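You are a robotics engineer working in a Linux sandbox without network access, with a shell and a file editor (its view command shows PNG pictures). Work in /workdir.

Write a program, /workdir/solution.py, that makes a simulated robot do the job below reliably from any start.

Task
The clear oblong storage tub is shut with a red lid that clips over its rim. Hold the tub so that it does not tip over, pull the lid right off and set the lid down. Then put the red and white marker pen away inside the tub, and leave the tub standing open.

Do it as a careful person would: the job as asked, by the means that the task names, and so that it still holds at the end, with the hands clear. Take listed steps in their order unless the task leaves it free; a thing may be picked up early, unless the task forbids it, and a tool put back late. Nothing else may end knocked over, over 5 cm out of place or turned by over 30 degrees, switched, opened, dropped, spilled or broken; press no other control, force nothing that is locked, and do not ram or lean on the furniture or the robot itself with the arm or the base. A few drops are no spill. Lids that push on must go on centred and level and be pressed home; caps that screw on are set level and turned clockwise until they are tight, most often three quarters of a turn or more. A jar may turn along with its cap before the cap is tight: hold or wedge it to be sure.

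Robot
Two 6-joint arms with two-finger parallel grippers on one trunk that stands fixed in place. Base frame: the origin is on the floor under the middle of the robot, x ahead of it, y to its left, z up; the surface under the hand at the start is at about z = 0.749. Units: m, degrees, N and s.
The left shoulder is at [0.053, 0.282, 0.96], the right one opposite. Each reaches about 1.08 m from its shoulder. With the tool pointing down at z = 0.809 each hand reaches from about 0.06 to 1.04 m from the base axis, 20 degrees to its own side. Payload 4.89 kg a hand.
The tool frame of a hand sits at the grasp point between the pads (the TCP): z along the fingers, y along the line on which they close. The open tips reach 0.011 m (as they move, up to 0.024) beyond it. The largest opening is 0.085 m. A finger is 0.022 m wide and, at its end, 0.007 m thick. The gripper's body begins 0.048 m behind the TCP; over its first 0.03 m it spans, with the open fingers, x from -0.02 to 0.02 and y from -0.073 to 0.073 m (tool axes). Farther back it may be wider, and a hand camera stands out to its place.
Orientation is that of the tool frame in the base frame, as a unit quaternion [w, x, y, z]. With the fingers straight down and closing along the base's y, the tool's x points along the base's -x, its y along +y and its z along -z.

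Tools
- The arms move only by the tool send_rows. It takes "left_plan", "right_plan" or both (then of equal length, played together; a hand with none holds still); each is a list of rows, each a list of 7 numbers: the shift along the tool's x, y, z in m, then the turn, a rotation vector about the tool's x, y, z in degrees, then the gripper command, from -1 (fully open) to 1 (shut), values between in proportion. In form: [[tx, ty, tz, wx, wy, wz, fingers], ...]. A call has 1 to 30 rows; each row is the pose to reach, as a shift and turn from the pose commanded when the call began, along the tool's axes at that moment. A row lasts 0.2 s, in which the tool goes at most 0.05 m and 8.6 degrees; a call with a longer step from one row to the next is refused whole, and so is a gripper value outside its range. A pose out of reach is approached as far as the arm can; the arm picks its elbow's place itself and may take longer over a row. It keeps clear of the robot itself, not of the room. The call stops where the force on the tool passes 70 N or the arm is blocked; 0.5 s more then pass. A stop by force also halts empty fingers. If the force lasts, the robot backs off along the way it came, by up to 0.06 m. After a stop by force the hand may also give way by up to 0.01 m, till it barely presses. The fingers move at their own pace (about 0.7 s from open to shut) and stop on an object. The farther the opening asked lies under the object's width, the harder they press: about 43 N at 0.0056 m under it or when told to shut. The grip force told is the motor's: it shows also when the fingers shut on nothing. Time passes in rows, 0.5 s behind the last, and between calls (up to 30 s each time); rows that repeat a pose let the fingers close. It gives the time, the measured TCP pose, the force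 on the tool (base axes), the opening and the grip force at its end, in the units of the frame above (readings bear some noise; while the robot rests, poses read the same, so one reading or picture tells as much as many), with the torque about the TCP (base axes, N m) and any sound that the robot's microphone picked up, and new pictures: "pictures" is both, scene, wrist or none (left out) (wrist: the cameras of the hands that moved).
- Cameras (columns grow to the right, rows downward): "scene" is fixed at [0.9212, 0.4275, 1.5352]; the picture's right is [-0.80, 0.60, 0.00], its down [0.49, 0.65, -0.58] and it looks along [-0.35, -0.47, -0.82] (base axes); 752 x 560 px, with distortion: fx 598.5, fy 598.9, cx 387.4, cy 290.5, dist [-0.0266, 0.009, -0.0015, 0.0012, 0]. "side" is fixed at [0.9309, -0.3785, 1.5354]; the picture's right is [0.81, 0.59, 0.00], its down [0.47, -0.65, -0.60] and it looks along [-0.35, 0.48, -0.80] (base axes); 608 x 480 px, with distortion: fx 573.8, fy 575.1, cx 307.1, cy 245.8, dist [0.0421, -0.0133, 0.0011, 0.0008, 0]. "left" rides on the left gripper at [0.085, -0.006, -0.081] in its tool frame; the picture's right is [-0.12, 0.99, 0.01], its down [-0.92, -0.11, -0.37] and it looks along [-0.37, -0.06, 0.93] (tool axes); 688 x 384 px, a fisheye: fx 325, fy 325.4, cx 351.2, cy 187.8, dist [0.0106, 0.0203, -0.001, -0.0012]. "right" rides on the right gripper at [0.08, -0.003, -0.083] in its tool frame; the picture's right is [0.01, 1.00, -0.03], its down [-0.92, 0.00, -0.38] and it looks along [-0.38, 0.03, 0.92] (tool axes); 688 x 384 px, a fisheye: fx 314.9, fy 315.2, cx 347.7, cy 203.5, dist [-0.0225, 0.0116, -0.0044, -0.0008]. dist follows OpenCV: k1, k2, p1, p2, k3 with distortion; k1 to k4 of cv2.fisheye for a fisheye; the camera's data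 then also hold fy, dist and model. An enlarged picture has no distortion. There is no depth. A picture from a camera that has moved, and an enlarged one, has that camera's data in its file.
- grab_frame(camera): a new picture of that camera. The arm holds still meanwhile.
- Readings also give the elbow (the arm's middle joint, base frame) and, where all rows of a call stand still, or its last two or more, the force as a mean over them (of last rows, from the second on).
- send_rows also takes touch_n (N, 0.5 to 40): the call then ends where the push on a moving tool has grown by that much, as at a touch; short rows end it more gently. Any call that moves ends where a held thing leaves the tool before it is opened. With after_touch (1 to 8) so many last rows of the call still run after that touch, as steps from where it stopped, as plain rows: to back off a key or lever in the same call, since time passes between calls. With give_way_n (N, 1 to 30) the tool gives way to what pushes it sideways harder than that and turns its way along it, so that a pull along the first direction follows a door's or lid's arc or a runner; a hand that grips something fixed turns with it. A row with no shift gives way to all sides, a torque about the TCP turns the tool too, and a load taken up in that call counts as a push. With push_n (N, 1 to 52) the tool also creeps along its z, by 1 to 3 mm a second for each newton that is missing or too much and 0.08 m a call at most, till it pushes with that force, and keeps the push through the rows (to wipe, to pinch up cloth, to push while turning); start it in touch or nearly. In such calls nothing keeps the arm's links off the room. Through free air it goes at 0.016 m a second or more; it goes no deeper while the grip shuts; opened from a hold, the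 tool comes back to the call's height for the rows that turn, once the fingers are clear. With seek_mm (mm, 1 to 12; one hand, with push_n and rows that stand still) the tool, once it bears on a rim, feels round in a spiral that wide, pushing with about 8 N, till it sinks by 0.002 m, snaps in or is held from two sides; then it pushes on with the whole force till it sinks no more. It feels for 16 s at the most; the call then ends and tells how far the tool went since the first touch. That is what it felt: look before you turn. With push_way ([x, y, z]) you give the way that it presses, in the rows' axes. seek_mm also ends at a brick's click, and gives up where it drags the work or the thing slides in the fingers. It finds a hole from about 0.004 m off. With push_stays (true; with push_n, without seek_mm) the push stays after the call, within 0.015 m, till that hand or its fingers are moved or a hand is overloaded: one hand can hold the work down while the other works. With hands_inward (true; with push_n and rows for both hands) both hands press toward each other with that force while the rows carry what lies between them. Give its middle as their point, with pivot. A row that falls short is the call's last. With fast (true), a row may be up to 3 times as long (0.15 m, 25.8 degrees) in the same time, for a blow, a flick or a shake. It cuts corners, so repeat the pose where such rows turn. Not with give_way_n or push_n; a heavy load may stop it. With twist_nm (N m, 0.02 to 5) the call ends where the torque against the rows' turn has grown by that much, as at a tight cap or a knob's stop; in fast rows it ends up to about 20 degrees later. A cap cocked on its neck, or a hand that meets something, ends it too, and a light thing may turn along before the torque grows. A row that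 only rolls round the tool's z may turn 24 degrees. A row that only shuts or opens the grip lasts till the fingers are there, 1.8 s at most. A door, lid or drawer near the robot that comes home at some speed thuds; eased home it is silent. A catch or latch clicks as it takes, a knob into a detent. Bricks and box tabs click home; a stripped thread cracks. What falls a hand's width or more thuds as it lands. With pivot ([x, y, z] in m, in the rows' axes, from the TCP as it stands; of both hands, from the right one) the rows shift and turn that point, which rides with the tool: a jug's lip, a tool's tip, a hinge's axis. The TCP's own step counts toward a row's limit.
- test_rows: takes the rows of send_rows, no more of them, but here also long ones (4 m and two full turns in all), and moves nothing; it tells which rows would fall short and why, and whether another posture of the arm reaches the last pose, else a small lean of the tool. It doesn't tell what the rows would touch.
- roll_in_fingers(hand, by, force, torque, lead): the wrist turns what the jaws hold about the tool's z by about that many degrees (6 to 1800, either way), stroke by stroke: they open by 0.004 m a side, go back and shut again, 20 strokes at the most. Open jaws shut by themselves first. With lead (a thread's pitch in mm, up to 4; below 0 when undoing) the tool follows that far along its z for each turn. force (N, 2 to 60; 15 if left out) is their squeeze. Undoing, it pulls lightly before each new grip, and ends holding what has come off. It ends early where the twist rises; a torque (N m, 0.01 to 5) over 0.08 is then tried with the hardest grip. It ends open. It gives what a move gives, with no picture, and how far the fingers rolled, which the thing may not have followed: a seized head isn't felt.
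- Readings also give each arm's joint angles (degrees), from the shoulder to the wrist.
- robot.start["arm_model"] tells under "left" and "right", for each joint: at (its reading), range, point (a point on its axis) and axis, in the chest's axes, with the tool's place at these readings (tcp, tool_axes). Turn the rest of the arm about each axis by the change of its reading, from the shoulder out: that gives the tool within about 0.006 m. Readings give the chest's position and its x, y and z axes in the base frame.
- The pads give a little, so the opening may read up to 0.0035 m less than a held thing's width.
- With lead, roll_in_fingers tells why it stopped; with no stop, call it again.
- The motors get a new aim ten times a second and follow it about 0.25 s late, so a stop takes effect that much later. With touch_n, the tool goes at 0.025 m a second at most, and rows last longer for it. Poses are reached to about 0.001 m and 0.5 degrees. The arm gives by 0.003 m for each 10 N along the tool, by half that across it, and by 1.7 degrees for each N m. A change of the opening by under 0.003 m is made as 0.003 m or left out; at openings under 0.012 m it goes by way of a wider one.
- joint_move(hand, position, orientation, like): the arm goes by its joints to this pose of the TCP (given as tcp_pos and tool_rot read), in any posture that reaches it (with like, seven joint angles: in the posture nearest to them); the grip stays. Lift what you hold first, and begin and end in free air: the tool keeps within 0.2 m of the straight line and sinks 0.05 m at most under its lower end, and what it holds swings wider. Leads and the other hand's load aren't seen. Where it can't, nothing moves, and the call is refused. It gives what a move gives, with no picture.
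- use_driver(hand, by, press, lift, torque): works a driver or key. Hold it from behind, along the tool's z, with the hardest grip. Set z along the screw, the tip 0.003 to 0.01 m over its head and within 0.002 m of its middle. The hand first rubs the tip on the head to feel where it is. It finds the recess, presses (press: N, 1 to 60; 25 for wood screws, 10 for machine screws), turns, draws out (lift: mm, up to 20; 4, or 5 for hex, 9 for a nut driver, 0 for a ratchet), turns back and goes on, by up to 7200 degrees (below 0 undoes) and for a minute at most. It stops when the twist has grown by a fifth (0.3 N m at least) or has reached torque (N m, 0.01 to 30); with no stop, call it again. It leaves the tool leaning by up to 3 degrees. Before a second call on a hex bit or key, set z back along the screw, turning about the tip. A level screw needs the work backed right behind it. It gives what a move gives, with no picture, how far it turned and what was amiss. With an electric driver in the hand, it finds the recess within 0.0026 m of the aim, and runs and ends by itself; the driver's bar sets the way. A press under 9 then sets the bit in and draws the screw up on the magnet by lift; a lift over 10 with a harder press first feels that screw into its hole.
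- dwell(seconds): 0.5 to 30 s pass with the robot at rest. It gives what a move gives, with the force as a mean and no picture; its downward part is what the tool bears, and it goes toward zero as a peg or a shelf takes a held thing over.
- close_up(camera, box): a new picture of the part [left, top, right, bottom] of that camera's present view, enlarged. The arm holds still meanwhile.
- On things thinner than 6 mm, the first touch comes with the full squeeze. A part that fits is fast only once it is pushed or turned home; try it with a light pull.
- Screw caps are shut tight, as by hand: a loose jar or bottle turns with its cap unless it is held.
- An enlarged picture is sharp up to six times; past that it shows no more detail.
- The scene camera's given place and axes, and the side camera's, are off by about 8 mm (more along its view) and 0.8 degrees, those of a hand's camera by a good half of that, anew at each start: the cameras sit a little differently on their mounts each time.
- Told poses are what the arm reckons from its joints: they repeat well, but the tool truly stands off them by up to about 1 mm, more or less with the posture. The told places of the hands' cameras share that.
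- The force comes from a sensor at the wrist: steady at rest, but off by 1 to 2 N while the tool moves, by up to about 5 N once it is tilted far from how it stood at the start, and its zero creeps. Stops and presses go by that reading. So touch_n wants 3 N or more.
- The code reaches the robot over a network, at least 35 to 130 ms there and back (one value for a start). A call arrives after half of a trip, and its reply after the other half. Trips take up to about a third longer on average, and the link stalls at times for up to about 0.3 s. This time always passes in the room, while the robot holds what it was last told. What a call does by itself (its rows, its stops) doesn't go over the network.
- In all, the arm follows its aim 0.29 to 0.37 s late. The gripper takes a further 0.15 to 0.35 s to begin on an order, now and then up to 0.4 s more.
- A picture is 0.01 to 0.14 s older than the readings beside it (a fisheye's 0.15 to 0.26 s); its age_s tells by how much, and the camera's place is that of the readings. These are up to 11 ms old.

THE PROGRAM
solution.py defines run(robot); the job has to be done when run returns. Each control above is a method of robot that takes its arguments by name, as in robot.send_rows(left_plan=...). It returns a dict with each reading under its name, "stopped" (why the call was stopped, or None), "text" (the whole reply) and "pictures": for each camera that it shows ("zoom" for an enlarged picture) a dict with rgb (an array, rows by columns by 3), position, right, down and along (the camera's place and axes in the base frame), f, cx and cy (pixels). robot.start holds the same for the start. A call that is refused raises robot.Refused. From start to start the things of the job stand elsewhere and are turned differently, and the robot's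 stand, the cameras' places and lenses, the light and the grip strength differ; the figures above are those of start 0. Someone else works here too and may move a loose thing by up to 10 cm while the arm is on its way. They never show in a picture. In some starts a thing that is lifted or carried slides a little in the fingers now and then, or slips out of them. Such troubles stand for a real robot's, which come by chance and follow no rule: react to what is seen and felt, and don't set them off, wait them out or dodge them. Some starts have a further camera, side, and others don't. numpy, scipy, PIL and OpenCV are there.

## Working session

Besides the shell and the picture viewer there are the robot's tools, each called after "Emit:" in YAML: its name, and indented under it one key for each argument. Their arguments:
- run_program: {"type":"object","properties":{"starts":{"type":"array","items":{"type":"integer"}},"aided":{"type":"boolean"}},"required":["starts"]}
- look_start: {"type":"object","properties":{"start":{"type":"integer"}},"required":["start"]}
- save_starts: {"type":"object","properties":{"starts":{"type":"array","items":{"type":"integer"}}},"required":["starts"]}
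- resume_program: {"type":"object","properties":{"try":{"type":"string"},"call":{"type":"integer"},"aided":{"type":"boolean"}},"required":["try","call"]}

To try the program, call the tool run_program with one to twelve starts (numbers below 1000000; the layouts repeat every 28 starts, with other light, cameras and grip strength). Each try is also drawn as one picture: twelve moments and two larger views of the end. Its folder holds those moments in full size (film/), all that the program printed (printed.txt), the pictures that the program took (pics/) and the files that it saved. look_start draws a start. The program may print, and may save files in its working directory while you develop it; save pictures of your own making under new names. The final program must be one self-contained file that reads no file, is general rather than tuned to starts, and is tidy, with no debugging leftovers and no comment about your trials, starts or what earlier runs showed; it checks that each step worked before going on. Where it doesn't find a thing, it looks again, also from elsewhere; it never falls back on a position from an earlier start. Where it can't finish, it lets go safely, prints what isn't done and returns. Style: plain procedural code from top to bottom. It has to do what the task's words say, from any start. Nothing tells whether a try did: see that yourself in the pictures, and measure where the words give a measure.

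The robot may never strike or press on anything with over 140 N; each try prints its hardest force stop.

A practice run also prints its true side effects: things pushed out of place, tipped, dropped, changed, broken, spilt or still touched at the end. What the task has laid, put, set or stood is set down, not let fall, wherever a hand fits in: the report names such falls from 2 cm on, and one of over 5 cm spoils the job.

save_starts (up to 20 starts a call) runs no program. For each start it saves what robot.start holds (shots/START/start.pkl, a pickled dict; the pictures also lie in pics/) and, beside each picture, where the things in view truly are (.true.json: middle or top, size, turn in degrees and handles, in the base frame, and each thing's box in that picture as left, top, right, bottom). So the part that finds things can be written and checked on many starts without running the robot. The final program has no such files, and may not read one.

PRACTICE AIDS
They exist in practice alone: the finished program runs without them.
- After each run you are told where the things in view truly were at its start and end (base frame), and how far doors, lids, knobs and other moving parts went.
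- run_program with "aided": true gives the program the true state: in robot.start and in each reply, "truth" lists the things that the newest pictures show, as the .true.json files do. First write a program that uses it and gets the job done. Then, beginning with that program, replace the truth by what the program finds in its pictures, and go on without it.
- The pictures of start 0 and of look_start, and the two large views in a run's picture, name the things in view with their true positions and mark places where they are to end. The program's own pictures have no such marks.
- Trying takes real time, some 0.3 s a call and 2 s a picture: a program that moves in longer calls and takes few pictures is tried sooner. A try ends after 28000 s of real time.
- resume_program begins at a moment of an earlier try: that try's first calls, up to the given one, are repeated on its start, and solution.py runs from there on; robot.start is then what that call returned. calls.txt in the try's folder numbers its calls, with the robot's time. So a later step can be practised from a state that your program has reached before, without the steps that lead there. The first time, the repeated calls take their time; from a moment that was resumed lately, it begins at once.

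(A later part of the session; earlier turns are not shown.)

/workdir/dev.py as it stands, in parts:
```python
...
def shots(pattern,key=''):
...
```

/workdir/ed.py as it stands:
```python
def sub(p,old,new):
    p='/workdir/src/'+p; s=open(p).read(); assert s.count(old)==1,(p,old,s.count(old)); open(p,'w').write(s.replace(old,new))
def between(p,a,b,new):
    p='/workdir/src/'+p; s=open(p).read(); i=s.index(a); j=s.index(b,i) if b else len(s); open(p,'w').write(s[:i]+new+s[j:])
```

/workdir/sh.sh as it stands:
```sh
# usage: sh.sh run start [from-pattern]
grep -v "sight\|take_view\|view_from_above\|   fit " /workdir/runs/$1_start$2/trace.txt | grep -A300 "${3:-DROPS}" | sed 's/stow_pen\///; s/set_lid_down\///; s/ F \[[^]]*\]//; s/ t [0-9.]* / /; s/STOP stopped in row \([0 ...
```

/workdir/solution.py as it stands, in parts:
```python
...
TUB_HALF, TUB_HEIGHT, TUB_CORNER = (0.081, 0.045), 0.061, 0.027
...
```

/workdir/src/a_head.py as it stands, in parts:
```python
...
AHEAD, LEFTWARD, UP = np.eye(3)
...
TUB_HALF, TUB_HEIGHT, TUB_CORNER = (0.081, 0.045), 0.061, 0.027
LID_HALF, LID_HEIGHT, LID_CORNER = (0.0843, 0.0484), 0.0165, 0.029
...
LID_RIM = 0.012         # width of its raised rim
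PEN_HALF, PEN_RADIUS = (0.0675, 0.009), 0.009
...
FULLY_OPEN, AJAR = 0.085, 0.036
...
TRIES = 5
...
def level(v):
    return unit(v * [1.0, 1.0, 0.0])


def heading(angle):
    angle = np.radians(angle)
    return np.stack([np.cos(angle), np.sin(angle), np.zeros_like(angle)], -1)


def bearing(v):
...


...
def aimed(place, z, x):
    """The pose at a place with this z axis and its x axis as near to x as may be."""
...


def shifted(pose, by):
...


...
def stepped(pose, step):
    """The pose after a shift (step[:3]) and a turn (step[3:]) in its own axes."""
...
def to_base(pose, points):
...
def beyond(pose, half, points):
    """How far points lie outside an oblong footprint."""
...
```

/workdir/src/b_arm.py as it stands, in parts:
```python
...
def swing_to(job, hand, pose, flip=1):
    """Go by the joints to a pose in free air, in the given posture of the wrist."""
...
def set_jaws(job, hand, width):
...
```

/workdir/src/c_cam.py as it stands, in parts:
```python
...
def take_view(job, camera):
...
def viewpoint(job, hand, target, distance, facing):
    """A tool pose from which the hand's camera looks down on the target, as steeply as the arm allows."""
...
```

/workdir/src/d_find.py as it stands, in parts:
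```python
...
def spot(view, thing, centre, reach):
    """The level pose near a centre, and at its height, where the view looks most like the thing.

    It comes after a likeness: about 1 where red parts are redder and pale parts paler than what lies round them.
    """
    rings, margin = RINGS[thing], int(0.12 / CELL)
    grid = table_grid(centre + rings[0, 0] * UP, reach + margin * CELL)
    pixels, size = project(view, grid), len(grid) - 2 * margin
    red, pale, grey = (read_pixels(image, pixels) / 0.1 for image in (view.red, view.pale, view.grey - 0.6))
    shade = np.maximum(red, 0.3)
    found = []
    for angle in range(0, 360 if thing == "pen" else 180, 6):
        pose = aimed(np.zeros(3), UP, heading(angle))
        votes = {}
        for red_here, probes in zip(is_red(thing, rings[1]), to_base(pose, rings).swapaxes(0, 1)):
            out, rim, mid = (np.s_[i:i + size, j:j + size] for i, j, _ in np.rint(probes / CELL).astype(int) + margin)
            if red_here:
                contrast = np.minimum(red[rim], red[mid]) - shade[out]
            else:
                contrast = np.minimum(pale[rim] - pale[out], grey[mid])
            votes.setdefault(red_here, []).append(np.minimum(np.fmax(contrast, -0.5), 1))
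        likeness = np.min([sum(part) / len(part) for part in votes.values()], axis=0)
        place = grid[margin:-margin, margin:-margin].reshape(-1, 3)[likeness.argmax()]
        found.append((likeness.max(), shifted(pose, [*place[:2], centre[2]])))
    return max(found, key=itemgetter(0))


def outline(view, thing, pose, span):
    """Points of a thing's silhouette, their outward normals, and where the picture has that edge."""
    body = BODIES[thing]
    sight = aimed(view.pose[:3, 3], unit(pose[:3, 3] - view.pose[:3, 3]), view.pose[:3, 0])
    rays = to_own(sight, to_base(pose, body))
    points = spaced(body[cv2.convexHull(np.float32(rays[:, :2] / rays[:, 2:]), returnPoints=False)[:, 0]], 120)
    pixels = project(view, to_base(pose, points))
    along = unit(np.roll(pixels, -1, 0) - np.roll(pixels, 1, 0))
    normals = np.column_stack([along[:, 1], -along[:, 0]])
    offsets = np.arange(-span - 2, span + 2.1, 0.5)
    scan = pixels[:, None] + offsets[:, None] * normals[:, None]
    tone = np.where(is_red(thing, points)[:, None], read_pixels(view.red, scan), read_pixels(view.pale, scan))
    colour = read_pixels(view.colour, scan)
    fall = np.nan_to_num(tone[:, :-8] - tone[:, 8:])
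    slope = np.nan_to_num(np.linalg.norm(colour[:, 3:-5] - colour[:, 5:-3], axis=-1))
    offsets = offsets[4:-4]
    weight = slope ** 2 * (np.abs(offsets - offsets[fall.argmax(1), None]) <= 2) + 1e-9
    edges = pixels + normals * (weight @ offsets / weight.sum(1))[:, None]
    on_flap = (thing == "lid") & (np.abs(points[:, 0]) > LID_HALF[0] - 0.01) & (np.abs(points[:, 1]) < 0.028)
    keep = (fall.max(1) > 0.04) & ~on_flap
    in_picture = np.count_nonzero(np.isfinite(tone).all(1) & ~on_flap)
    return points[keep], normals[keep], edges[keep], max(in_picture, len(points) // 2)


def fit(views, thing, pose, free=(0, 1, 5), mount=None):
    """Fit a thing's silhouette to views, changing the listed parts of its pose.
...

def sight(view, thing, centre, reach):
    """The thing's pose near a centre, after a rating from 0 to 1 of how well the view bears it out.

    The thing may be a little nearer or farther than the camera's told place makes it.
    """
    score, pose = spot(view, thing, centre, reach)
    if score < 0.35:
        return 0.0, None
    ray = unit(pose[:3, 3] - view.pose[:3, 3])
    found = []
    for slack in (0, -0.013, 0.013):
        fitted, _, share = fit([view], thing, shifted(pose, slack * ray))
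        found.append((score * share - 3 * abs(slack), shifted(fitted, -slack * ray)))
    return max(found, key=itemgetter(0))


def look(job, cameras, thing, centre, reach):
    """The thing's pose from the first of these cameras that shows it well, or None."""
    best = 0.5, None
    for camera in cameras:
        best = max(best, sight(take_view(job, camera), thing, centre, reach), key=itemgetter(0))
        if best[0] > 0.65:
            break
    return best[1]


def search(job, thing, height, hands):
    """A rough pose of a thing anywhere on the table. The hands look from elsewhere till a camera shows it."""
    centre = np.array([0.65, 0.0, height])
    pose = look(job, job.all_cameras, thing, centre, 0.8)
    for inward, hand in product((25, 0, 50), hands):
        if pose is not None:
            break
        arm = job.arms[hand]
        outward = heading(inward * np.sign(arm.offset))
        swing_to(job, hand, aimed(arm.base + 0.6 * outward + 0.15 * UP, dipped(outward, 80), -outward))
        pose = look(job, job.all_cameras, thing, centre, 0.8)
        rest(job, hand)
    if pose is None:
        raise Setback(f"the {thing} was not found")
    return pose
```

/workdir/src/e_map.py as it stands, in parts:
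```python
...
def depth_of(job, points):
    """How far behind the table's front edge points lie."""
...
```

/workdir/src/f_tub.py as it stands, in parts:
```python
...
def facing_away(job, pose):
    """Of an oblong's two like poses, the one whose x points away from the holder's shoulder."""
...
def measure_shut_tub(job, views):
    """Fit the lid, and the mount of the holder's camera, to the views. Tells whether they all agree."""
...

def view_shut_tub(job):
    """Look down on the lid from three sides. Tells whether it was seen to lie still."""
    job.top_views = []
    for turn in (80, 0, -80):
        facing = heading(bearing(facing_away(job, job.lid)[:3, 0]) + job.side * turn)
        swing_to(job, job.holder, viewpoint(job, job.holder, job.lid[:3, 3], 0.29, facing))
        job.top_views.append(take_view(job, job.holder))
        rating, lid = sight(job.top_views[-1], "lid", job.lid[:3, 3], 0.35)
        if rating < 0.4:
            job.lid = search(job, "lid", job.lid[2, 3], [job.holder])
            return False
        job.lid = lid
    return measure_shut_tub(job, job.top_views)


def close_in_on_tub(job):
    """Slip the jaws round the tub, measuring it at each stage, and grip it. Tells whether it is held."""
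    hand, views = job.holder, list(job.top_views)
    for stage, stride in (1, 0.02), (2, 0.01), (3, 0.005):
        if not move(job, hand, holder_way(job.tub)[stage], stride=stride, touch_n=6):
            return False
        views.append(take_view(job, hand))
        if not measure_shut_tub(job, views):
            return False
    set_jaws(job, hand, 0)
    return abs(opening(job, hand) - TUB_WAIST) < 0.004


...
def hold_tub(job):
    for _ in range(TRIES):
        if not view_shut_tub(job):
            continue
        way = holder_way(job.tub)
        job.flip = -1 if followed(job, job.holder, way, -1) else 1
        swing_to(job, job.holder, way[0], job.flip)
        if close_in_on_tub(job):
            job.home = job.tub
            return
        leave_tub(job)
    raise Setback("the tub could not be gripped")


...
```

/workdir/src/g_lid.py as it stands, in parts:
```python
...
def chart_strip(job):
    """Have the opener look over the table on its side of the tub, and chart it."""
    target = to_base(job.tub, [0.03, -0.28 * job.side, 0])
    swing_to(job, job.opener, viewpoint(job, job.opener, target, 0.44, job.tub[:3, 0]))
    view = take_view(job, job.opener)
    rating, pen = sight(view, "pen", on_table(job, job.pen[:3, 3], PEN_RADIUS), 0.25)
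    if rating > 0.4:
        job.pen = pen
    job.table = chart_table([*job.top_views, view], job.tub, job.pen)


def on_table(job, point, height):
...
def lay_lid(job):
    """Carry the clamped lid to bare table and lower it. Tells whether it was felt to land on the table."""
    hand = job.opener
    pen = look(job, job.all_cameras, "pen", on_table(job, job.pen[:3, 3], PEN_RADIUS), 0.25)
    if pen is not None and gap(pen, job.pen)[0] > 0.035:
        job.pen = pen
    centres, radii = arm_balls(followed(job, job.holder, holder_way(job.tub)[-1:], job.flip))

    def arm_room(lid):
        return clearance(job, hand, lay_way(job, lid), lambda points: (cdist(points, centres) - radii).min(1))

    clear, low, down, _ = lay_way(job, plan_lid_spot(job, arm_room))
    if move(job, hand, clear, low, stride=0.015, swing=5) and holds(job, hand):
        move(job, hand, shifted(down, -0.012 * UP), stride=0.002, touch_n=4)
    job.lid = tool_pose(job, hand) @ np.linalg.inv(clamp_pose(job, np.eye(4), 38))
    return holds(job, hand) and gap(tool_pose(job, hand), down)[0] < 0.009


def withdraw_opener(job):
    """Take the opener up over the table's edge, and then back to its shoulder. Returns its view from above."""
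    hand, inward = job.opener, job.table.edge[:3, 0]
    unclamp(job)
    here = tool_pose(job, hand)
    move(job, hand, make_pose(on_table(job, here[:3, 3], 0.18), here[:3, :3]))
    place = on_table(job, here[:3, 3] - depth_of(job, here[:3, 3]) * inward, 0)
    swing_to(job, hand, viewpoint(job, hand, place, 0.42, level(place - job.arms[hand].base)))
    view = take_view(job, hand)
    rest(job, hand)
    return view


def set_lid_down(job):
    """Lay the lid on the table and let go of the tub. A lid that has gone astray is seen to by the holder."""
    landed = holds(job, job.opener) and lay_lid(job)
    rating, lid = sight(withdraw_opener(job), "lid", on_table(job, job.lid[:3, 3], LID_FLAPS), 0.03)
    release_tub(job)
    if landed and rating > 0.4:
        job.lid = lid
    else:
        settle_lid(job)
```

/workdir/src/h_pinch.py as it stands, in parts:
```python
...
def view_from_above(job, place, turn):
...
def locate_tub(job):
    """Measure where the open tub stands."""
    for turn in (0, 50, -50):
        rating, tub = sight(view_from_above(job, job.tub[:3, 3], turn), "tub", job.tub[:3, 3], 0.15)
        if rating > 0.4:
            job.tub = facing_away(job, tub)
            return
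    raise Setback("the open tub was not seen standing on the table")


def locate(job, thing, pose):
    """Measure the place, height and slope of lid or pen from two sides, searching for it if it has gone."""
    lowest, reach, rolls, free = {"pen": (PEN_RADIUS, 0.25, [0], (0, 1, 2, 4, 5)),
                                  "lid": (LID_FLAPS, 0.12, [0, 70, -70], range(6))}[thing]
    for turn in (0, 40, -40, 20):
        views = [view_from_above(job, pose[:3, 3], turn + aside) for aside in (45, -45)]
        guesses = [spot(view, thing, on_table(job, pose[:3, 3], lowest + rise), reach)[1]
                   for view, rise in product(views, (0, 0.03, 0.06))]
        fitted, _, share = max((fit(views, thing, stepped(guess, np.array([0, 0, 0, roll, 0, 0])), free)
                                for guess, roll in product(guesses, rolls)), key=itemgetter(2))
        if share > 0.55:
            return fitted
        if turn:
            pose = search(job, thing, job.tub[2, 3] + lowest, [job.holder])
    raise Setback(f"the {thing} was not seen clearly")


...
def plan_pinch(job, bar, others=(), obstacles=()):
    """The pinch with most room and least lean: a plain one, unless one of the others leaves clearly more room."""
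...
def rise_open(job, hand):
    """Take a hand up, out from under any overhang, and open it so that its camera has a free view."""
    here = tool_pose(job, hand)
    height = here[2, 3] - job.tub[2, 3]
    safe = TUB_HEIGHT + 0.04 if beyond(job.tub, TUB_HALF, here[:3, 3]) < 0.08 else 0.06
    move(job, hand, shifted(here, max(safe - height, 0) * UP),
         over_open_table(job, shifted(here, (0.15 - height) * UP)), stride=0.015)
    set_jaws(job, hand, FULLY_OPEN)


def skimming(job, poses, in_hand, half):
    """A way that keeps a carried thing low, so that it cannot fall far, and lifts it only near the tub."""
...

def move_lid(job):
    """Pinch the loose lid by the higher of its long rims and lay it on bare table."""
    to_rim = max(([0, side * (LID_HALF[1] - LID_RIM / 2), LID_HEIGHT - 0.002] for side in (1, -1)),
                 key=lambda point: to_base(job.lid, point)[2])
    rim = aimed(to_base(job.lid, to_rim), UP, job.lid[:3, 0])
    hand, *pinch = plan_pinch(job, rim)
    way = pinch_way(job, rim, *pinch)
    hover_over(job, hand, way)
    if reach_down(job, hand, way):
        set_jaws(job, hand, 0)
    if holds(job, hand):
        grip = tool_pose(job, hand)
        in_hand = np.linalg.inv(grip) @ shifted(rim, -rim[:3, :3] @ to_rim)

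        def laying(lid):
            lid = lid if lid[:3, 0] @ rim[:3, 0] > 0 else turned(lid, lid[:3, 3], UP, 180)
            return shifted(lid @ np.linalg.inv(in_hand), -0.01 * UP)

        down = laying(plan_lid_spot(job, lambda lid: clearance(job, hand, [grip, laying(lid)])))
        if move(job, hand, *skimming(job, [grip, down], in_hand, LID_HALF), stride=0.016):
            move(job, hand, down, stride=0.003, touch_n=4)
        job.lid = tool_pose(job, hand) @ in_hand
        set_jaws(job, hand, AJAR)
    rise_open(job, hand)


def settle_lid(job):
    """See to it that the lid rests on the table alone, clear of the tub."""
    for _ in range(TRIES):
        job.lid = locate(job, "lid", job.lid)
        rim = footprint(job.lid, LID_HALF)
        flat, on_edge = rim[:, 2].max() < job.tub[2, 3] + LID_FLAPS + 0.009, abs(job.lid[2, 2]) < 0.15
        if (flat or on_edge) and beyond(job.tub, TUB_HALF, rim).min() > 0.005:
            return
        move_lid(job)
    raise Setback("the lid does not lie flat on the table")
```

View /workdir/m0.png

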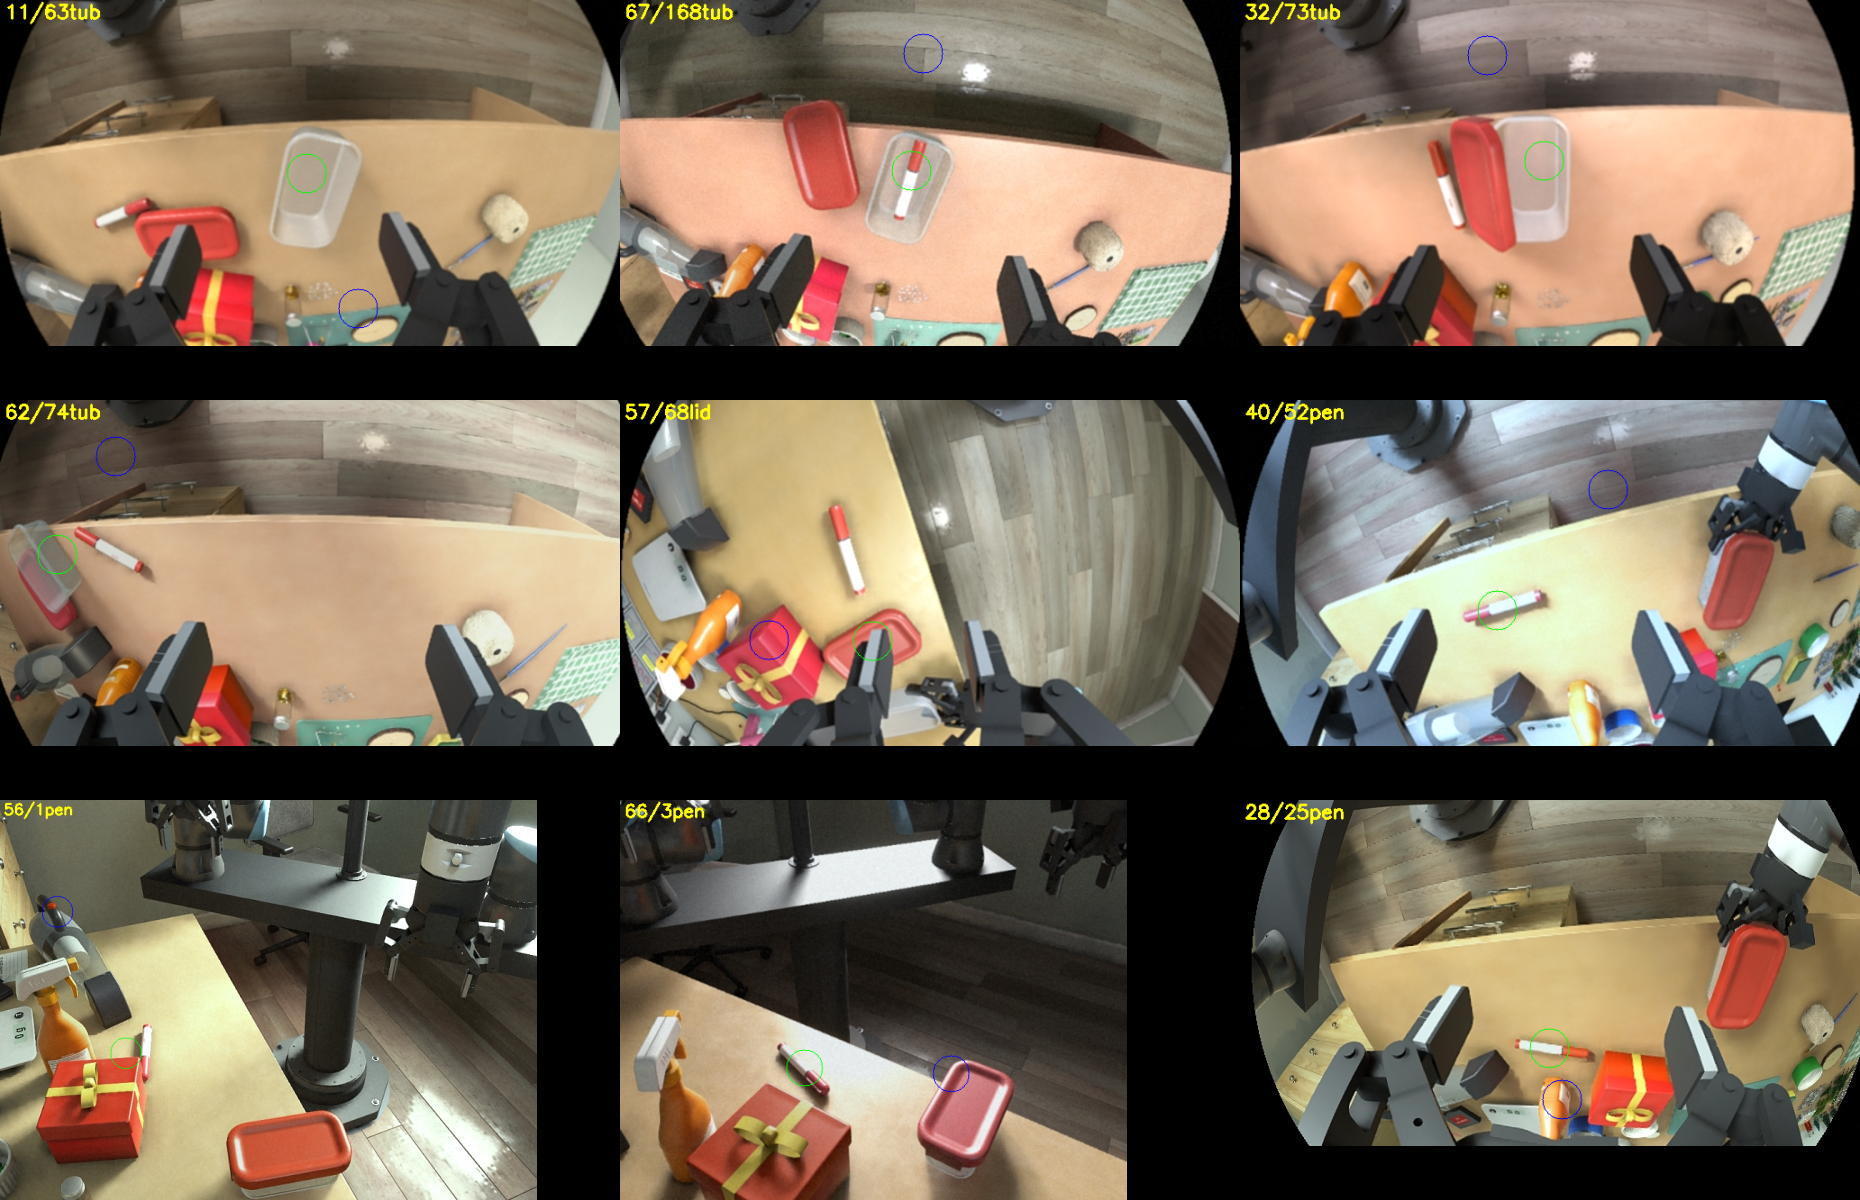

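```bash
cd /workdir; python3 - <<'E'
from ed import *
sub('d_find.py','''    """The level pose near a centre, and at its height, where the view looks most like the thing.

    It comes after a likeness: about 1 where red parts are redder and pale parts paler than what lies round them.
''','''    """The few level poses near a centre, and at its height, where the view looks most like the thing.

    Each comes after a likeness: about 1 where red parts are redder and pale parts paler than what lies round them.
''')
between('d_find.py','''    found = []
    for angle in range(0, 360''','''        votes = {}''','''    poses = [aimed(np.zeros(3), UP, heading(angle)) for angle in range(0, 360 if thing == "pen" else 180, 6)]
    likeness = []
    for pose in poses:
''')
between('d_find.py','''        likeness = np.min([sum(part)''','''

def outline''','''        likeness.append(np.min([sum(part) / len(part) for part in votes.values()], axis=0))
    best, best_turn = np.max(likeness, axis=0), np.argmax(likeness, axis=0)
    places, found = grid[margin:-margin, margin:-margin] - rings[0, 0] * UP, []
    for _ in range(4):
        peak = np.unravel_index(best.argmax(), best.shape)
        found.append((best[peak], shifted(poses[best_turn[peak]], places[peak])))
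        best[np.linalg.norm(places - places[peak], axis=-1) < 0.05] = -1
    return [(score, pose) for score, pose in found if score > 0.2]
''')
between('d_find.py','def sight','def search','''def sight(view, thing, centre, reach):
    """The thing's pose near a centre, or None, after a rating up to 1 of how well the view bears it out.

    The thing may be a little nearer or farther than the camera's told place makes it.
    """
    best, eye = (0.57, None), view.pose[:3, 3]
    for (score, guess), free in product(spot(view, thing, centre, reach), [(0, 1, 5), (0, 1, 2, 5)]):
        pose, _, share = fit([view], thing, guess, free)
        ray, slack = pose[:3, 3] - eye, centre[2] - pose[2, 3]
        best = max(best, (share * score ** 0.4 - 4 * abs(slack), shifted(pose, slack * ray / ray[2])), key=itemgetter(0))
    return best


def look(job, thing, centre, reach):
    """The thing's pose from the first camera that shows it well, or None."""
    best = 0.0, None
    for camera in job.all_cameras:
        best = max(best, sight(take_view(job, camera), thing, centre, reach), key=itemgetter(0))
        if best[0] > 0.72:
            break
    return best[1]


''')
import re
for f in ('d_find.py','g_lid.py'):
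    p='src/'+f; s=open(p).read().replace('look(job, job.all_cameras, ','look(job, '); open(p,'w').write(s)
between('f_tub.py','def view_shut_tub','def close_in_on_tub','''def view_shut_tub(job, spread):
    """Look down on the lid from three sides. Tells whether it was seen to lie still."""
    job.top_views = []
    for turn in (spread, 0, -spread):
        facing = heading(bearing(facing_away(job, job.lid)[:3, 0]) + job.side * turn)
        swing_to(job, job.holder, viewpoint(job, job.holder, job.lid[:3, 3], 0.3, facing))
        job.top_views.append(take_view(job, job.holder))
        _, lid = sight(job.top_views[-1], "lid", job.lid[:3, 3], 0.14)
        if lid is not None:
            job.lid = lid
    return measure_shut_tub(job, job.top_views)


''')
sub('f_tub.py','''    for _ in range(TRIES):
        if not view_shut_tub(job):
            continue
''','''    for attempt in range(TRIES):
        if not view_shut_tub(job, 80 - 12 * attempt):
            job.lid = search(job, "lid", job.lid[2, 3], [job.holder])
            continue
''')
sub('g_lid.py','''    rating, pen = sight(view, "pen", on_table(job, job.pen[:3, 3], PEN_RADIUS), 0.25)
    if rating > 0.4:
''','''    _, pen = sight(view, "pen", on_table(job, job.pen[:3, 3], PEN_RADIUS), 0.25)
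    if pen is not None:
''')
sub('g_lid.py','''    rating, lid = sight(withdraw''','''    _, lid = sight(withdraw''')
sub('g_lid.py','landed and rating > 0.4','landed and lid is not None')
sub('g_lid.py','''    place = on_table(job, here[:3, 3] - depth_of(job, here[:3, 3]) * inward, 0)
''','''    set_jaws(job, hand, FULLY_OPEN)
    place = on_table(job, job.lid[:3, 3] - depth_of(job, job.lid[:3, 3]) * inward, 0)
''')
sub('g_lid.py','viewpoint(job, hand, place, 0.42, level(place - job.arms[hand].base))','viewpoint(job, hand, place, 0.42, level(job.lid[:3, 3] - job.arms[hand].base) + inward)')
sub('h_pinch.py','''    for turn in (0, 50, -50):
        rating, tub = sight(view_from_above(job, job.tub[:3, 3], turn), "tub", job.tub[:3, 3], 0.15)
        if rating > 0.4:
''','''    for turn, reach in (0, 0.12), (50, 0.12), (-50, 0.12), (25, 0.35), (-25, 0.35):
        _, tub = sight(view_from_above(job, job.tub[:3, 3], turn), "tub", job.tub[:3, 3], reach)
        if tub is not None and depth_of(job, tub[:3, 3]) > 0.02:
''')
between('h_pinch.py','        guesses = [spot','        if share > 0.55','''        guesses = [stepped(guess, np.array([0, 0, 0, roll, 0, 0])) for view, rise in product(views, (0, 0.03, 0.06))
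                   for _, guess in spot(view, thing, on_table(job, pose[:3, 3], lowest + rise), reach) for roll in rolls]
        fitted, _, share = max((fit(views, thing, guess, free) for guess in [pose, *guesses]), key=itemgetter(2))
''')
between('h_pinch.py','def move_lid','''    hand, *pinch = plan_pinch(job, rim)''','''def move_lid(job):
    """Pinch the loose lid by the long rim that is higher, or else farther from the tub, and lay it on bare table."""
    def handiness(point):
        return to_base(job.lid, point)[2] + 0.2 * beyond(job.tub, TUB_HALF, to_base(job.lid, point))

    to_rim = max(([0, side * (LID_HALF[1] - LID_RIM / 2), LID_HEIGHT - 0.002] for side in (1, -1)), key=handiness)
    rim = aimed(to_base(job.lid, to_rim), UP, job.lid[:3, 0])
''')
sub('h_pinch.py','skimming(job, [grip, down], in_hand, LID_HALF)','skimming(job, [grip, down], np.linalg.inv(grip) @ job.lid, LID_HALF)')
sub('h_pinch.py','''        if (flat or on_edge) and beyond(job.tub, TUB_HALF, rim).min() > 0.005:''','''        if flat or (on_edge and beyond(job.tub, TUB_HALF, rim).min() > 0.005):''')
sub('h_pinch.py','''the lid rests on the table alone, clear of the tub.''','''the lid rests on the table alone.''')
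E
cat > t4.py <<'E'
from dev import *
from multiprocessing import Pool
NAME={'lid':'lid','tub':'trimmings tub','pen':'marker pen'}
def work(d):
    out=[]; ss=list(shots(d)); T={k:v for s in ss[:8][::-1] for k,v in s.T.items()}; seen=set(); prev=None
    for s in ss:
        T.update(s.T); z=T['trimmings tub']['foot_top_z'][0]; jobs=[]
        if 'survey' in s.who and s.cam not in seen: seen.add(s.cam); jobs=[('lid',0.801,0.8),('pen',0.759,0.8)]
        elif s.who.endswith('view_shut_tub/take_view'): jobs=[('lid',0.801,0.14)]
        elif 'chart_strip' in s.who or 'lay_lid' in s.who: jobs=[('pen',z+0.009,0.25)]
        elif 'locate_tub' in s.who: jobs=[('tub',z,0.12)]
        elif 'stow_pen/locate/' in s.who:
            if prev is not None:
                t=T['marker pen']; c=np.array(t['centre']); views=[prev.view,s.view]; t0=time.process_time()
                fs=[fit(views,'pen',g,(0,1,2,4,5)) for v,r in product(views,(0,0.03,0.06)) for _,g in spot(v,'pen',np.r_[c[:2],z+0.009+r],0.25)]
                good=[f[2] for f in fs if np.linalg.norm(f[0][:3,3]-c)<0.007]; bad=[(f[2],np.linalg.norm(f[0][:3,3]-c)) for f in fs if np.linalg.norm(f[0][:3,3]-c)>=0.007]
                out.append((s.name,'locate',s.cam,'pen',True,max(good,default=0),max(bad,default=(0,0)),time.process_time()-t0)); prev=None
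            else: prev=s
        for thing,h,reach in jobs:
            if NAME[thing] not in T: continue
            c=np.r_[T[NAME[thing]]['centre'][:2],h]; t0=time.process_time()
            r,p=sight(s.view,thing,np.array([.65,0,h]) if reach>0.5 else c,reach)
            out.append((s.name,s.who.split('/')[1] if 'survey' not in s.who else 'survey',s.cam,thing,NAME[thing] in s.T,r,None if p is None else np.linalg.norm(p[:2,3]-c[:2]),time.process_time()-t0))
    return out
if __name__=='__main__':
    ds={d.split('start')[1]:d[5:] for d in sorted(glob.glob('runs/0*')) if int(d[5:8])>=int(sys.argv[1]) and glob.glob(d+'/log.pkl')}
    with Pool() as p: res=sum(p.map(work,list(ds.values()),1),[])
    import collections; G=collections.defaultdict(list)
    for r in res: G[r[3],r[1]].append(r)
    nm=lambda r:r[0].split('start')[1]
    for k,v in G.items():
        print('##',k,len(v),'time %.1f'%max(r[7] for r in v))
        if k[1]=='locate': print('  ',*['%s:%.2f vs %.2f@%.3f'%(nm(r),r[5],*r[6]) for r in sorted(v,key=lambda r:r[5]-r[6][0])[:8]]); print('  far',*['%s:%.2f@%.2f'%(nm(r),*r[6]) for r in sorted([r for r in v if r[6][1]>0.06],key=lambda r:-r[6][0])[:6]]); continue
        print('  missed',[nm(r) for r in v if r[6] is None and r[4]]); print('  wrong',['%s:%.2f@%.2f'%(nm(r),r[5],r[6]) for r in v if r[6] and r[6]>0.03])
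        print('  weak',['%s:%.2f'%(nm(r),r[5]) for r in sorted([r for r in v if r[6] and r[6]<=0.03],key=itemgetter(5))[:6]])
E
time python3 t4.py 16
```

```text
## ('lid', 'survey') 46 time 0.8
  missed ['66/4']
  wrong []
  weak ['66/3:0.63', '68/1:0.73', '69/1:0.75', '65/1:0.79', '34/1:0.81', '86/1:0.83']
## ('pen', 'survey') 46 time 1.1
  missed ['56/1', '66/3']
  wrong []
  weak ['35/1:0.57', '68/1:0.69', '66/4:0.71', '62/1:0.73', '57/1:0.74', '66/1:0.76']
## ('lid', 'view_shut_tub') 125 time 0.4
  missed []
  wrong []
  weak ['65/7:0.64', '65/23:0.65', '65/19:0.68', '65/11:0.69', '65/15:0.70', '6/13:0.84']
## ('pen', 'chart_strip') 36 time 0.4
  missed []
  wrong []
  weak ['40/52:0.65', '68/26:0.83', '60/25:0.86', '30/25:0.86', '29/25:0.87', '64/26:0.87']
## ('tub', 'locate_tub') 114 time 0.3
  missed ['62/77', '62/80']
  wrong ['32/73:0.58@0.16']
  weak ['4/73:0.64', '62/74:0.69', '10/133:0.75', '10/72:0.76', '67/73:0.76', '35/94:0.77']
## ('pen', 'locate') 88 time 2.4
   68/105:0.00 vs 0.48@0.084 68/97:0.00 vs 0.42@0.010 56/56:0.98 vs 0.85@0.009 68/103:0.42 vs 0.28@0.131 68/174:0.66 vs 0.48@0.007 68/191:0.64 vs 0.41@0.259 40/125:0.65 vs 0.40@0.012 57/89:0.98 vs 0.73@0.017
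  far 59/80:0.65@0.41 63/80:0.59@0.14 68/134:0.58@0.09 67/174:0.53@0.08 57/128:0.51@0.21 32/141:0.49@0.28
## ('pen', 'lay_lid') 55 time 0.5
  missed ['28/34', '28/35', '35/35', '35/36', '35/37', '37/33', '37/35', '37/36', '56/33', '58/59', '41/33', '59/32', '59/34', '59/35', '61/32', '61/34', '61/35', '66/35', '66/36', '66/37', '66/38', '88/33', '88/34', '88/35', '88/36', '63/34', '64/34', '68/35', '68/36', '68/37']
  wrong []
  weak ['35/34:0.59', '61/33:0.62', '28/33:0.63', '39/60:0.70', '62/35:0.72', '68/34:0.72']
real	3m19.128s
user	6m23.085s
sys	0m3.938s
```

```bash
cd /workdir; python3 - <<'E'
from ed import *
between('h_pinch.py','        fitted, _, share = max((fit','        if turn:','''        fits = [fit(views, thing, guess, free) for guess in guesses]
        for fitted, _, share in sorted(fits, key=itemgetter(2), reverse=True):
            if share > 0.55 and -0.005 < fitted[2, 3] - job.tub[2, 3] < TUB_HEIGHT + 0.03:
                return fitted
''')
E
cat src/*.py > solution.py; python3 -c "import dev"
```

```text
(no output)
```

Emit:
run_program:
  starts: [62,65,68,85,87,89]
  aided: true

```text
start 62: the program ran to its end; ended at 327 s after 161 calls; force stops 0; side effects: none; picture: runs/026_start62/film.png
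truly, at the start (base frame, m): trimmings tub middle [0.81, 0.124, 0.778], turned -59.0 degrees; marker pen middle [0.545, -0.082, 0.757], turned -164.0 degrees; small spray bottle trigger middle [0.7, -0.276, 0.928], turned to -0.0 degrees (shut 0.0, open 20.0); small spray bottle middle [0.695, -0.306, 0.86], turned -101.0 degrees; box lid middle [0.848, -0.209, 0.843], turned -122.0 degrees; lid middle [0.81, 0.124, 0.807], turned -59.0 degrees; hand vacuum power button middle [0.512, -0.524, 0.9], slid to -0.0 (shut 0.0, open 0.002)
truly, at the end (base frame, m): trimmings tub middle [0.807, 0.123, 0.778], turned -59.0 degrees; marker pen middle [0.805, 0.119, 0.762], turned 119.0 degrees; hand vacuum power button middle [0.512, -0.524, 0.9], slid to -0.0 (shut 0.0, open 0.002); hand vacuum middle [0.544, -0.45, 0.823], turned -113.0 degrees; lid middle [0.461, -0.285, 0.761], turned -15.0 degrees; small spray bottle trigger middle [0.7, -0.276, 0.928], turned to -0.0 degrees (shut 0.0, open 20.0); small spray bottle middle [0.695, -0.306, 0.86], turned -101.0 degrees
truly, parts that move: small spray bottle trigger turns from 0 (shut) to 20 (open) degrees: -0 at the start, -0 to -0 on the way, -0 at the end; hand vacuum power button slides from 0 (shut) to 2 (open) mm: -0 at the start, -0 to -0 on the way, -0 at the end; kitchen scale tare button slides from 0 (shut) to 2 (open) mm: -0 at the start, -0 to -0 on the way, -0 at the end; ink pad lid turns from 0 (shut) to 178 (open) degrees: -0 at the start, -0 to -0 on the way, -0 at the end; top pedestal drawer slides from 0 (shut) to 455 (open) mm: 0 at the start, 0 to 0 on the way, 0 at the end
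The lid lies on the table, and the pen is inside the open tub.

start 65: the program ran to its end; ended at 97 s after 45 calls; force stops 0; side effects: none; picture: runs/026_start65/film.png
truly, at the start (base frame, m): trimmings tub middle [0.572, 0.601, 0.771], turned -3.0 degrees; marker pen middle [0.584, 0.317, 0.75], turned -7.0 degrees; hand vacuum power button middle [0.729, -0.086, 0.893], slid to -0.0 (shut 0.0, open 0.002); lid middle [0.572, 0.601, 0.8], turned -3.0 degrees; hand vacuum middle [0.709, -0.009, 0.817], turned -76.0 degrees; small spray bottle trigger middle [0.73, 0.269, 0.921], turned to -0.0 degrees (shut 0.0, open 20.0); small spray bottle middle [0.755, 0.252, 0.853], turned -33.0 degrees; ball of twine middle [0.661, 0.83, 0.777], turned -49.0 degrees
truly, at the end (base frame, m): trimmings tub middle [0.566, 0.542, 0.771], turned -23.0 degrees; marker pen middle [0.584, 0.317, 0.75], turned -7.0 degrees; lid middle [0.559, 0.523, 0.805], turned -19.0 degrees; small spray bottle trigger middle [0.73, 0.269, 0.921], turned to -0.0 degrees (shut 0.0, open 20.0); ball of twine middle [0.661, 0.83, 0.777], turned -49.0 degrees; small spray bottle middle [0.755, 0.252, 0.853], turned -33.0 degrees; box lid middle [0.827, 0.355, 0.832], turned -129.0 degrees; gift box middle [0.827, 0.355, 0.786], turned -129.0 degrees; gold sequin jar cap middle [0.848, 0.56, 0.814], turned -141.0 degrees; gold sequin jar middle [0.848, 0.56, 0.779], turned -141.0 degrees
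truly, parts that move: hand vacuum power button slides from 0 (shut) to 2 (open) mm: -0 at the start, -0 to -0 on the way, -0 at the end; small spray bottle trigger turns from 0 (shut) to 20 (open) degrees: -0 at the start, -0 to -0 on the way, -0 at the end
Stopped, because it found no way there; nothing moved. Not done: setting the lid down, putting the pen into the tub.

start 68: the program ran to its end; ended at 342 s after 165 calls; force stops 0; side effects: none; picture: runs/026_start68/film.png
truly, at the start (base frame, m): trimmings tub middle [0.856, 0.216, 0.79], turned -42.0 degrees; marker pen middle [0.597, -0.089, 0.769], turned -130.0 degrees; small spray bottle trigger middle [0.806, -0.189, 0.94], turned to -0.0 degrees (shut 0.0, open 20.0); lid middle [0.856, 0.216, 0.819], turned -42.0 degrees; small spray bottle middle [0.833, -0.204, 0.872], turned -29.0 degrees; hand vacuum power button middle [0.604, -0.474, 0.912], slid to -0.0 (shut 0.0, open 0.002); hand vacuum middle [0.639, -0.402, 0.836], turned -116.0 degrees
truly, at the end (base frame, m): trimmings tub middle [0.859, 0.217, 0.79], turned -42.0 degrees; marker pen middle [0.863, 0.219, 0.773], turned 140.0 degrees; hand vacuum power button middle [0.604, -0.474, 0.912], slid to -0.0 (shut 0.0, open 0.002); hand vacuum middle [0.639, -0.402, 0.836], turned -116.0 degrees; lid middle [0.502, -0.235, 0.773], turned -42.0 degrees
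truly, parts that move: small spray bottle trigger turns from 0 (shut) to 20 (open) degrees: -0 at the start, -0 to -0 on the way, -0 at the end; hand vacuum power button slides from 0 (shut) to 2 (open) mm: -0 at the start, -0 to -0 on the way, -0 at the end; glue gun power key slides from 0 (shut) to 2 (open) mm: -0 at the start, -0 to -0 on the way, -0 at the end; kitchen scale tare button slides from 0 (shut) to 2 (open) mm: -0 at the start, -0 to -0 on the way, -0 at the end; ink pad lid turns from 0 (shut) to 178 (open) degrees: -0 at the start, -0 to -0 on the way, -0 at the end; top pedestal drawer slides from 0 (shut) to 455 (open) mm: 0 at the start, 0 to 0 on the way, 0 at the end
The lid lies on the table, and the pen is inside the open tub.

start 85: the program ran to its end; ended at 167 s after 87 calls; force stops 0; side effects: none; picture: runs/026_start85/film.png
truly, at the start (base frame, m): trimmings tub middle [0.865, 0.086, 0.785], turned -35.0 degrees; marker pen middle [0.646, -0.158, 0.764], turned -141.0 degrees; small spray bottle trigger middle [0.82, -0.333, 0.935], turned to -0.0 degrees (shut 0.0, open 20.0); box lid middle [0.895, -0.181, 0.851], turned -137.0 degrees; small spray bottle middle [0.85, -0.334, 0.867], turned -2.0 degrees; gift box middle [0.895, -0.181, 0.803], turned -137.0 degrees; hand vacuum power button middle [0.545, -0.561, 0.907], slid to -0.0 (shut 0.0, open 0.002); hand vacuum middle [0.603, -0.507, 0.831], turned -137.0 degrees
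truly, at the end (base frame, m): trimmings tub middle [0.866, 0.086, 0.785], turned -35.0 degrees; marker pen middle [0.862, 0.082, 0.769], turned 138.0 degrees; hand vacuum power button middle [0.545, -0.561, 0.907], slid to -0.0 (shut 0.0, open 0.002); hand vacuum middle [0.603, -0.507, 0.831], turned -137.0 degrees
truly, parts that move: small spray bottle trigger turns from 0 (shut) to 20 (open) degrees: -0 at the start, -0 to -0 on the way, -0 at the end; hand vacuum power button slides from 0 (shut) to 2 (open) mm: -0 at the start, -0 to -0 on the way, -0 at the end
The lid lies on the table, and the pen is inside the open tub.

start 87: the program ran to its end; ended at 169 s after 89 calls; force stops 0; side effects: none; picture: runs/026_start87/film.png
truly, at the start (base frame, m): trimmings tub middle [0.817, 0.216, 0.787], turned -47.0 degrees; marker pen middle [0.529, -0.155, 0.766], turned -80.0 degrees; hand vacuum power button middle [0.55, -0.4, 0.909], slid to -0.0 (shut 0.0, open 0.002); small spray bottle trigger middle [0.805, -0.169, 0.937], turned to -0.0 degrees (shut 0.0, open 20.0); lid middle [0.817, 0.216, 0.816], turned -47.0 degrees; hand vacuum middle [0.62, -0.36, 0.833], turned -150.0 degrees; small spray bottle middle [0.82, -0.196, 0.869], turned -62.0 degrees; box lid middle [0.867, -0.059, 0.851], turned -140.0 degrees
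truly, at the end (base frame, m): trimmings tub middle [0.817, 0.216, 0.787], turned -47.0 degrees; marker pen middle [0.813, 0.21, 0.77], turned 133.0 degrees; hand vacuum power button middle [0.55, -0.4, 0.909], slid to -0.0 (shut 0.0, open 0.002); hand vacuum middle [0.62, -0.36, 0.833], turned -150.0 degrees
truly, parts that move: hand vacuum power button slides from 0 (shut) to 2 (open) mm: -0 at the start, -0 to -0 on the way, -0 at the end; small spray bottle trigger turns from 0 (shut) to 20 (open) degrees: -0 at the start, -0 to -0 on the way, -0 at the end; kitchen scale tare button slides from 0 (shut) to 2 (open) mm: -0 at the start, -0 to -0 on the way, -0 at the end; ink pad lid turns from 0 (shut) to 178 (open) degrees: -0 at the start, -0 to -0 on the way, -0 at the end; top pedestal drawer slides from 0 (shut) to 455 (open) mm: 0 at the start, 0 to 0 on the way, 0 at the end; glue gun power key slides from 0 (shut) to 2 (open) mm: -0 at the start, -0 to -0 on the way, -0 at the end
The lid lies on the table, and the pen is inside the open tub.

start 89: the program ran to its end; ended at 247 s after 128 calls; force stops 0; side effects: none; picture: runs/026_start89/film.png
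truly, at the start (base frame, m): trimmings tub middle [0.851, 0.104, 0.776], turned -55.0 degrees; marker pen middle [0.639, -0.099, 0.755], turned -84.0 degrees; small spray bottle trigger middle [0.779, -0.252, 0.926], turned to -0.0 degrees (shut 0.0, open 20.0); small spray bottle middle [0.777, -0.282, 0.858], turned -92.0 degrees; box lid middle [0.879, -0.185, 0.839], turned -127.0 degrees
truly, at the end (base frame, m): trimmings tub middle [0.851, 0.103, 0.776], turned -55.0 degrees; marker pen middle [0.853, 0.104, 0.759], turned 125.0 degrees; hand vacuum power button middle [0.542, -0.55, 0.898], slid to -0.0 (shut 0.0, open 0.002); hand vacuum middle [0.598, -0.493, 0.822], turned -134.0 degrees; lid middle [0.57, -0.235, 0.759], turned -45.0 degrees
truly, parts that move: small spray bottle trigger turns from 0 (shut) to 20 (open) degrees: -0 at the start, -0 to -0 on the way, -0 at the end; hand vacuum power button slides from 0 (shut) to 2 (open) mm: -0 at the start, -0 to -0 on the way, -0 at the end; kitchen scale tare button slides from 0 (shut) to 2 (open) mm: -0 at the start, -0 to -0 on the way, -0 at the end; ink pad lid turns from 0 (shut) to 178 (open) degrees: -0 at the start, -0 to -0 on the way, -0 at the end; top pedestal drawer slides from 0 (shut) to 455 (open) mm: 0 at the start, 0 to 0 on the way, 0 at the end
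The lid lies on the table, and the pen is inside the open tub.
```

```bash
cd /workdir; sh sh.sh 026 65 "CHOICE reach" | head -24; tail -7 runs/026_start65/calls.txt | cut -c1-200; grep "swing_to r\|lay_lid/move" runs/023_start37/trace.txt | cut -c1-140
```

```text
     CHOICE reach the lid with the other hand [0.06, 0.0, -20.0] room 0.020 0.1s
26 pull_lid_off/slide_tub/travel/move l [0.5188, 0.5614, 0.7615] w 0.0772  
27 pull_lid_off/swing_to r [0.4876, 0.3775, 1.0035] w 0.0853  
29 pull_lid_off/travel/move r [0.5256, 0.449, 0.8338] w 0.0356  
30 pull_lid_off/move r [0.5428, 0.4867, 0.8085] w 0.0356  
31 pull_lid_off/set_jaws r [0.5419, 0.4875, 0.8091] w 0.0203  
32 pull_lid_off/move r [0.5496, 0.503, 0.868] w 0.0203  ['heard: pop']
     CHOICE set the lid down [0.4, 0.11, -60.0] room 0.021 0.8s
34 lay_lid/move r [0.5347, 0.4655, 0.8958] w 0.0 STOP DEV DROP 
35 withdraw_opener/unclamp/move r [0.5402, 0.4783, 0.9086] w 0.0359  
36 withdraw_opener/unclamp/travel/move r [0.5251, 0.4412, 0.9087] w 0.0359  
37 withdraw_opener/move r [0.5248, 0.4414, 0.9198] w 0.0359  
38 withdraw_opener/set_jaws r [0.5248, 0.4413, 0.9198] w 0.0853  
40 let_go/set_jaws l [0.5188, 0.5615, 0.7615] w 0.0853  
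41 let_go/move l [0.4341, 0.5963, 0.8019] w 0.0853  
42 let_go/set_jaws r [0.5248, 0.4414, 0.9198] w 0.0853  
43 let_go/move r [0.5003, 0.3804, 0.9956] w 0.0853  
38 79.5 s send_rows
39 80.9 s send_rows
40 83.1 s send_rows
41 85.0 s send_rows
42 90.1 s send_rows
43 91.5 s send_rows
44 96.7 s send_rows
3 survey/rest/swing_to r t 3.8 [0.3898, -0.4198, 1.0996] F [0.1, 0.0, 0.4] w 0.0853  
23 pull_lid_off/chart_strip/swing_to r t 40.0 [0.4785, 0.2996, 1.0599] F [-0.2, 0.3, 0.1] w 0.0853  
27 pull_lid_off/swing_to r t 48.1 [0.4877, 0.3786, 1.0038] F [0.5, 2.0, 0.8] w 0.0853  
37 set_lid_down/lay_lid/move r t 72.1 [0.5342, 0.0745, 0.8125] F [-0.2, 1.4, 0.7] w 0.0203  
38 set_lid_down/lay_lid/move r t 74.4 [0.5425, -0.0147, 0.7995] F [-0.2, 1.6, 0.7] w 0.0203  
39 set_lid_down/lay_lid/move r t 78.6 [0.5421, -0.0146, 0.7692] F [-0.7, 0.8, 1.3] w 0.0203 STOP stopped in row 18 (right hand): the force o
43 set_lid_down/withdraw_opener/swing_to r t 88.0 [0.3554, -0.0743, 1.0511] F [-0.3, 0.2, 0.1] w 0.0359  
46 set_lid_down/withdraw_opener/rest/swing_to r t 91.2 [0.3892, -0.4197, 1.0998] F [0.1, 0.4, -0.1] w 0.0359  
```

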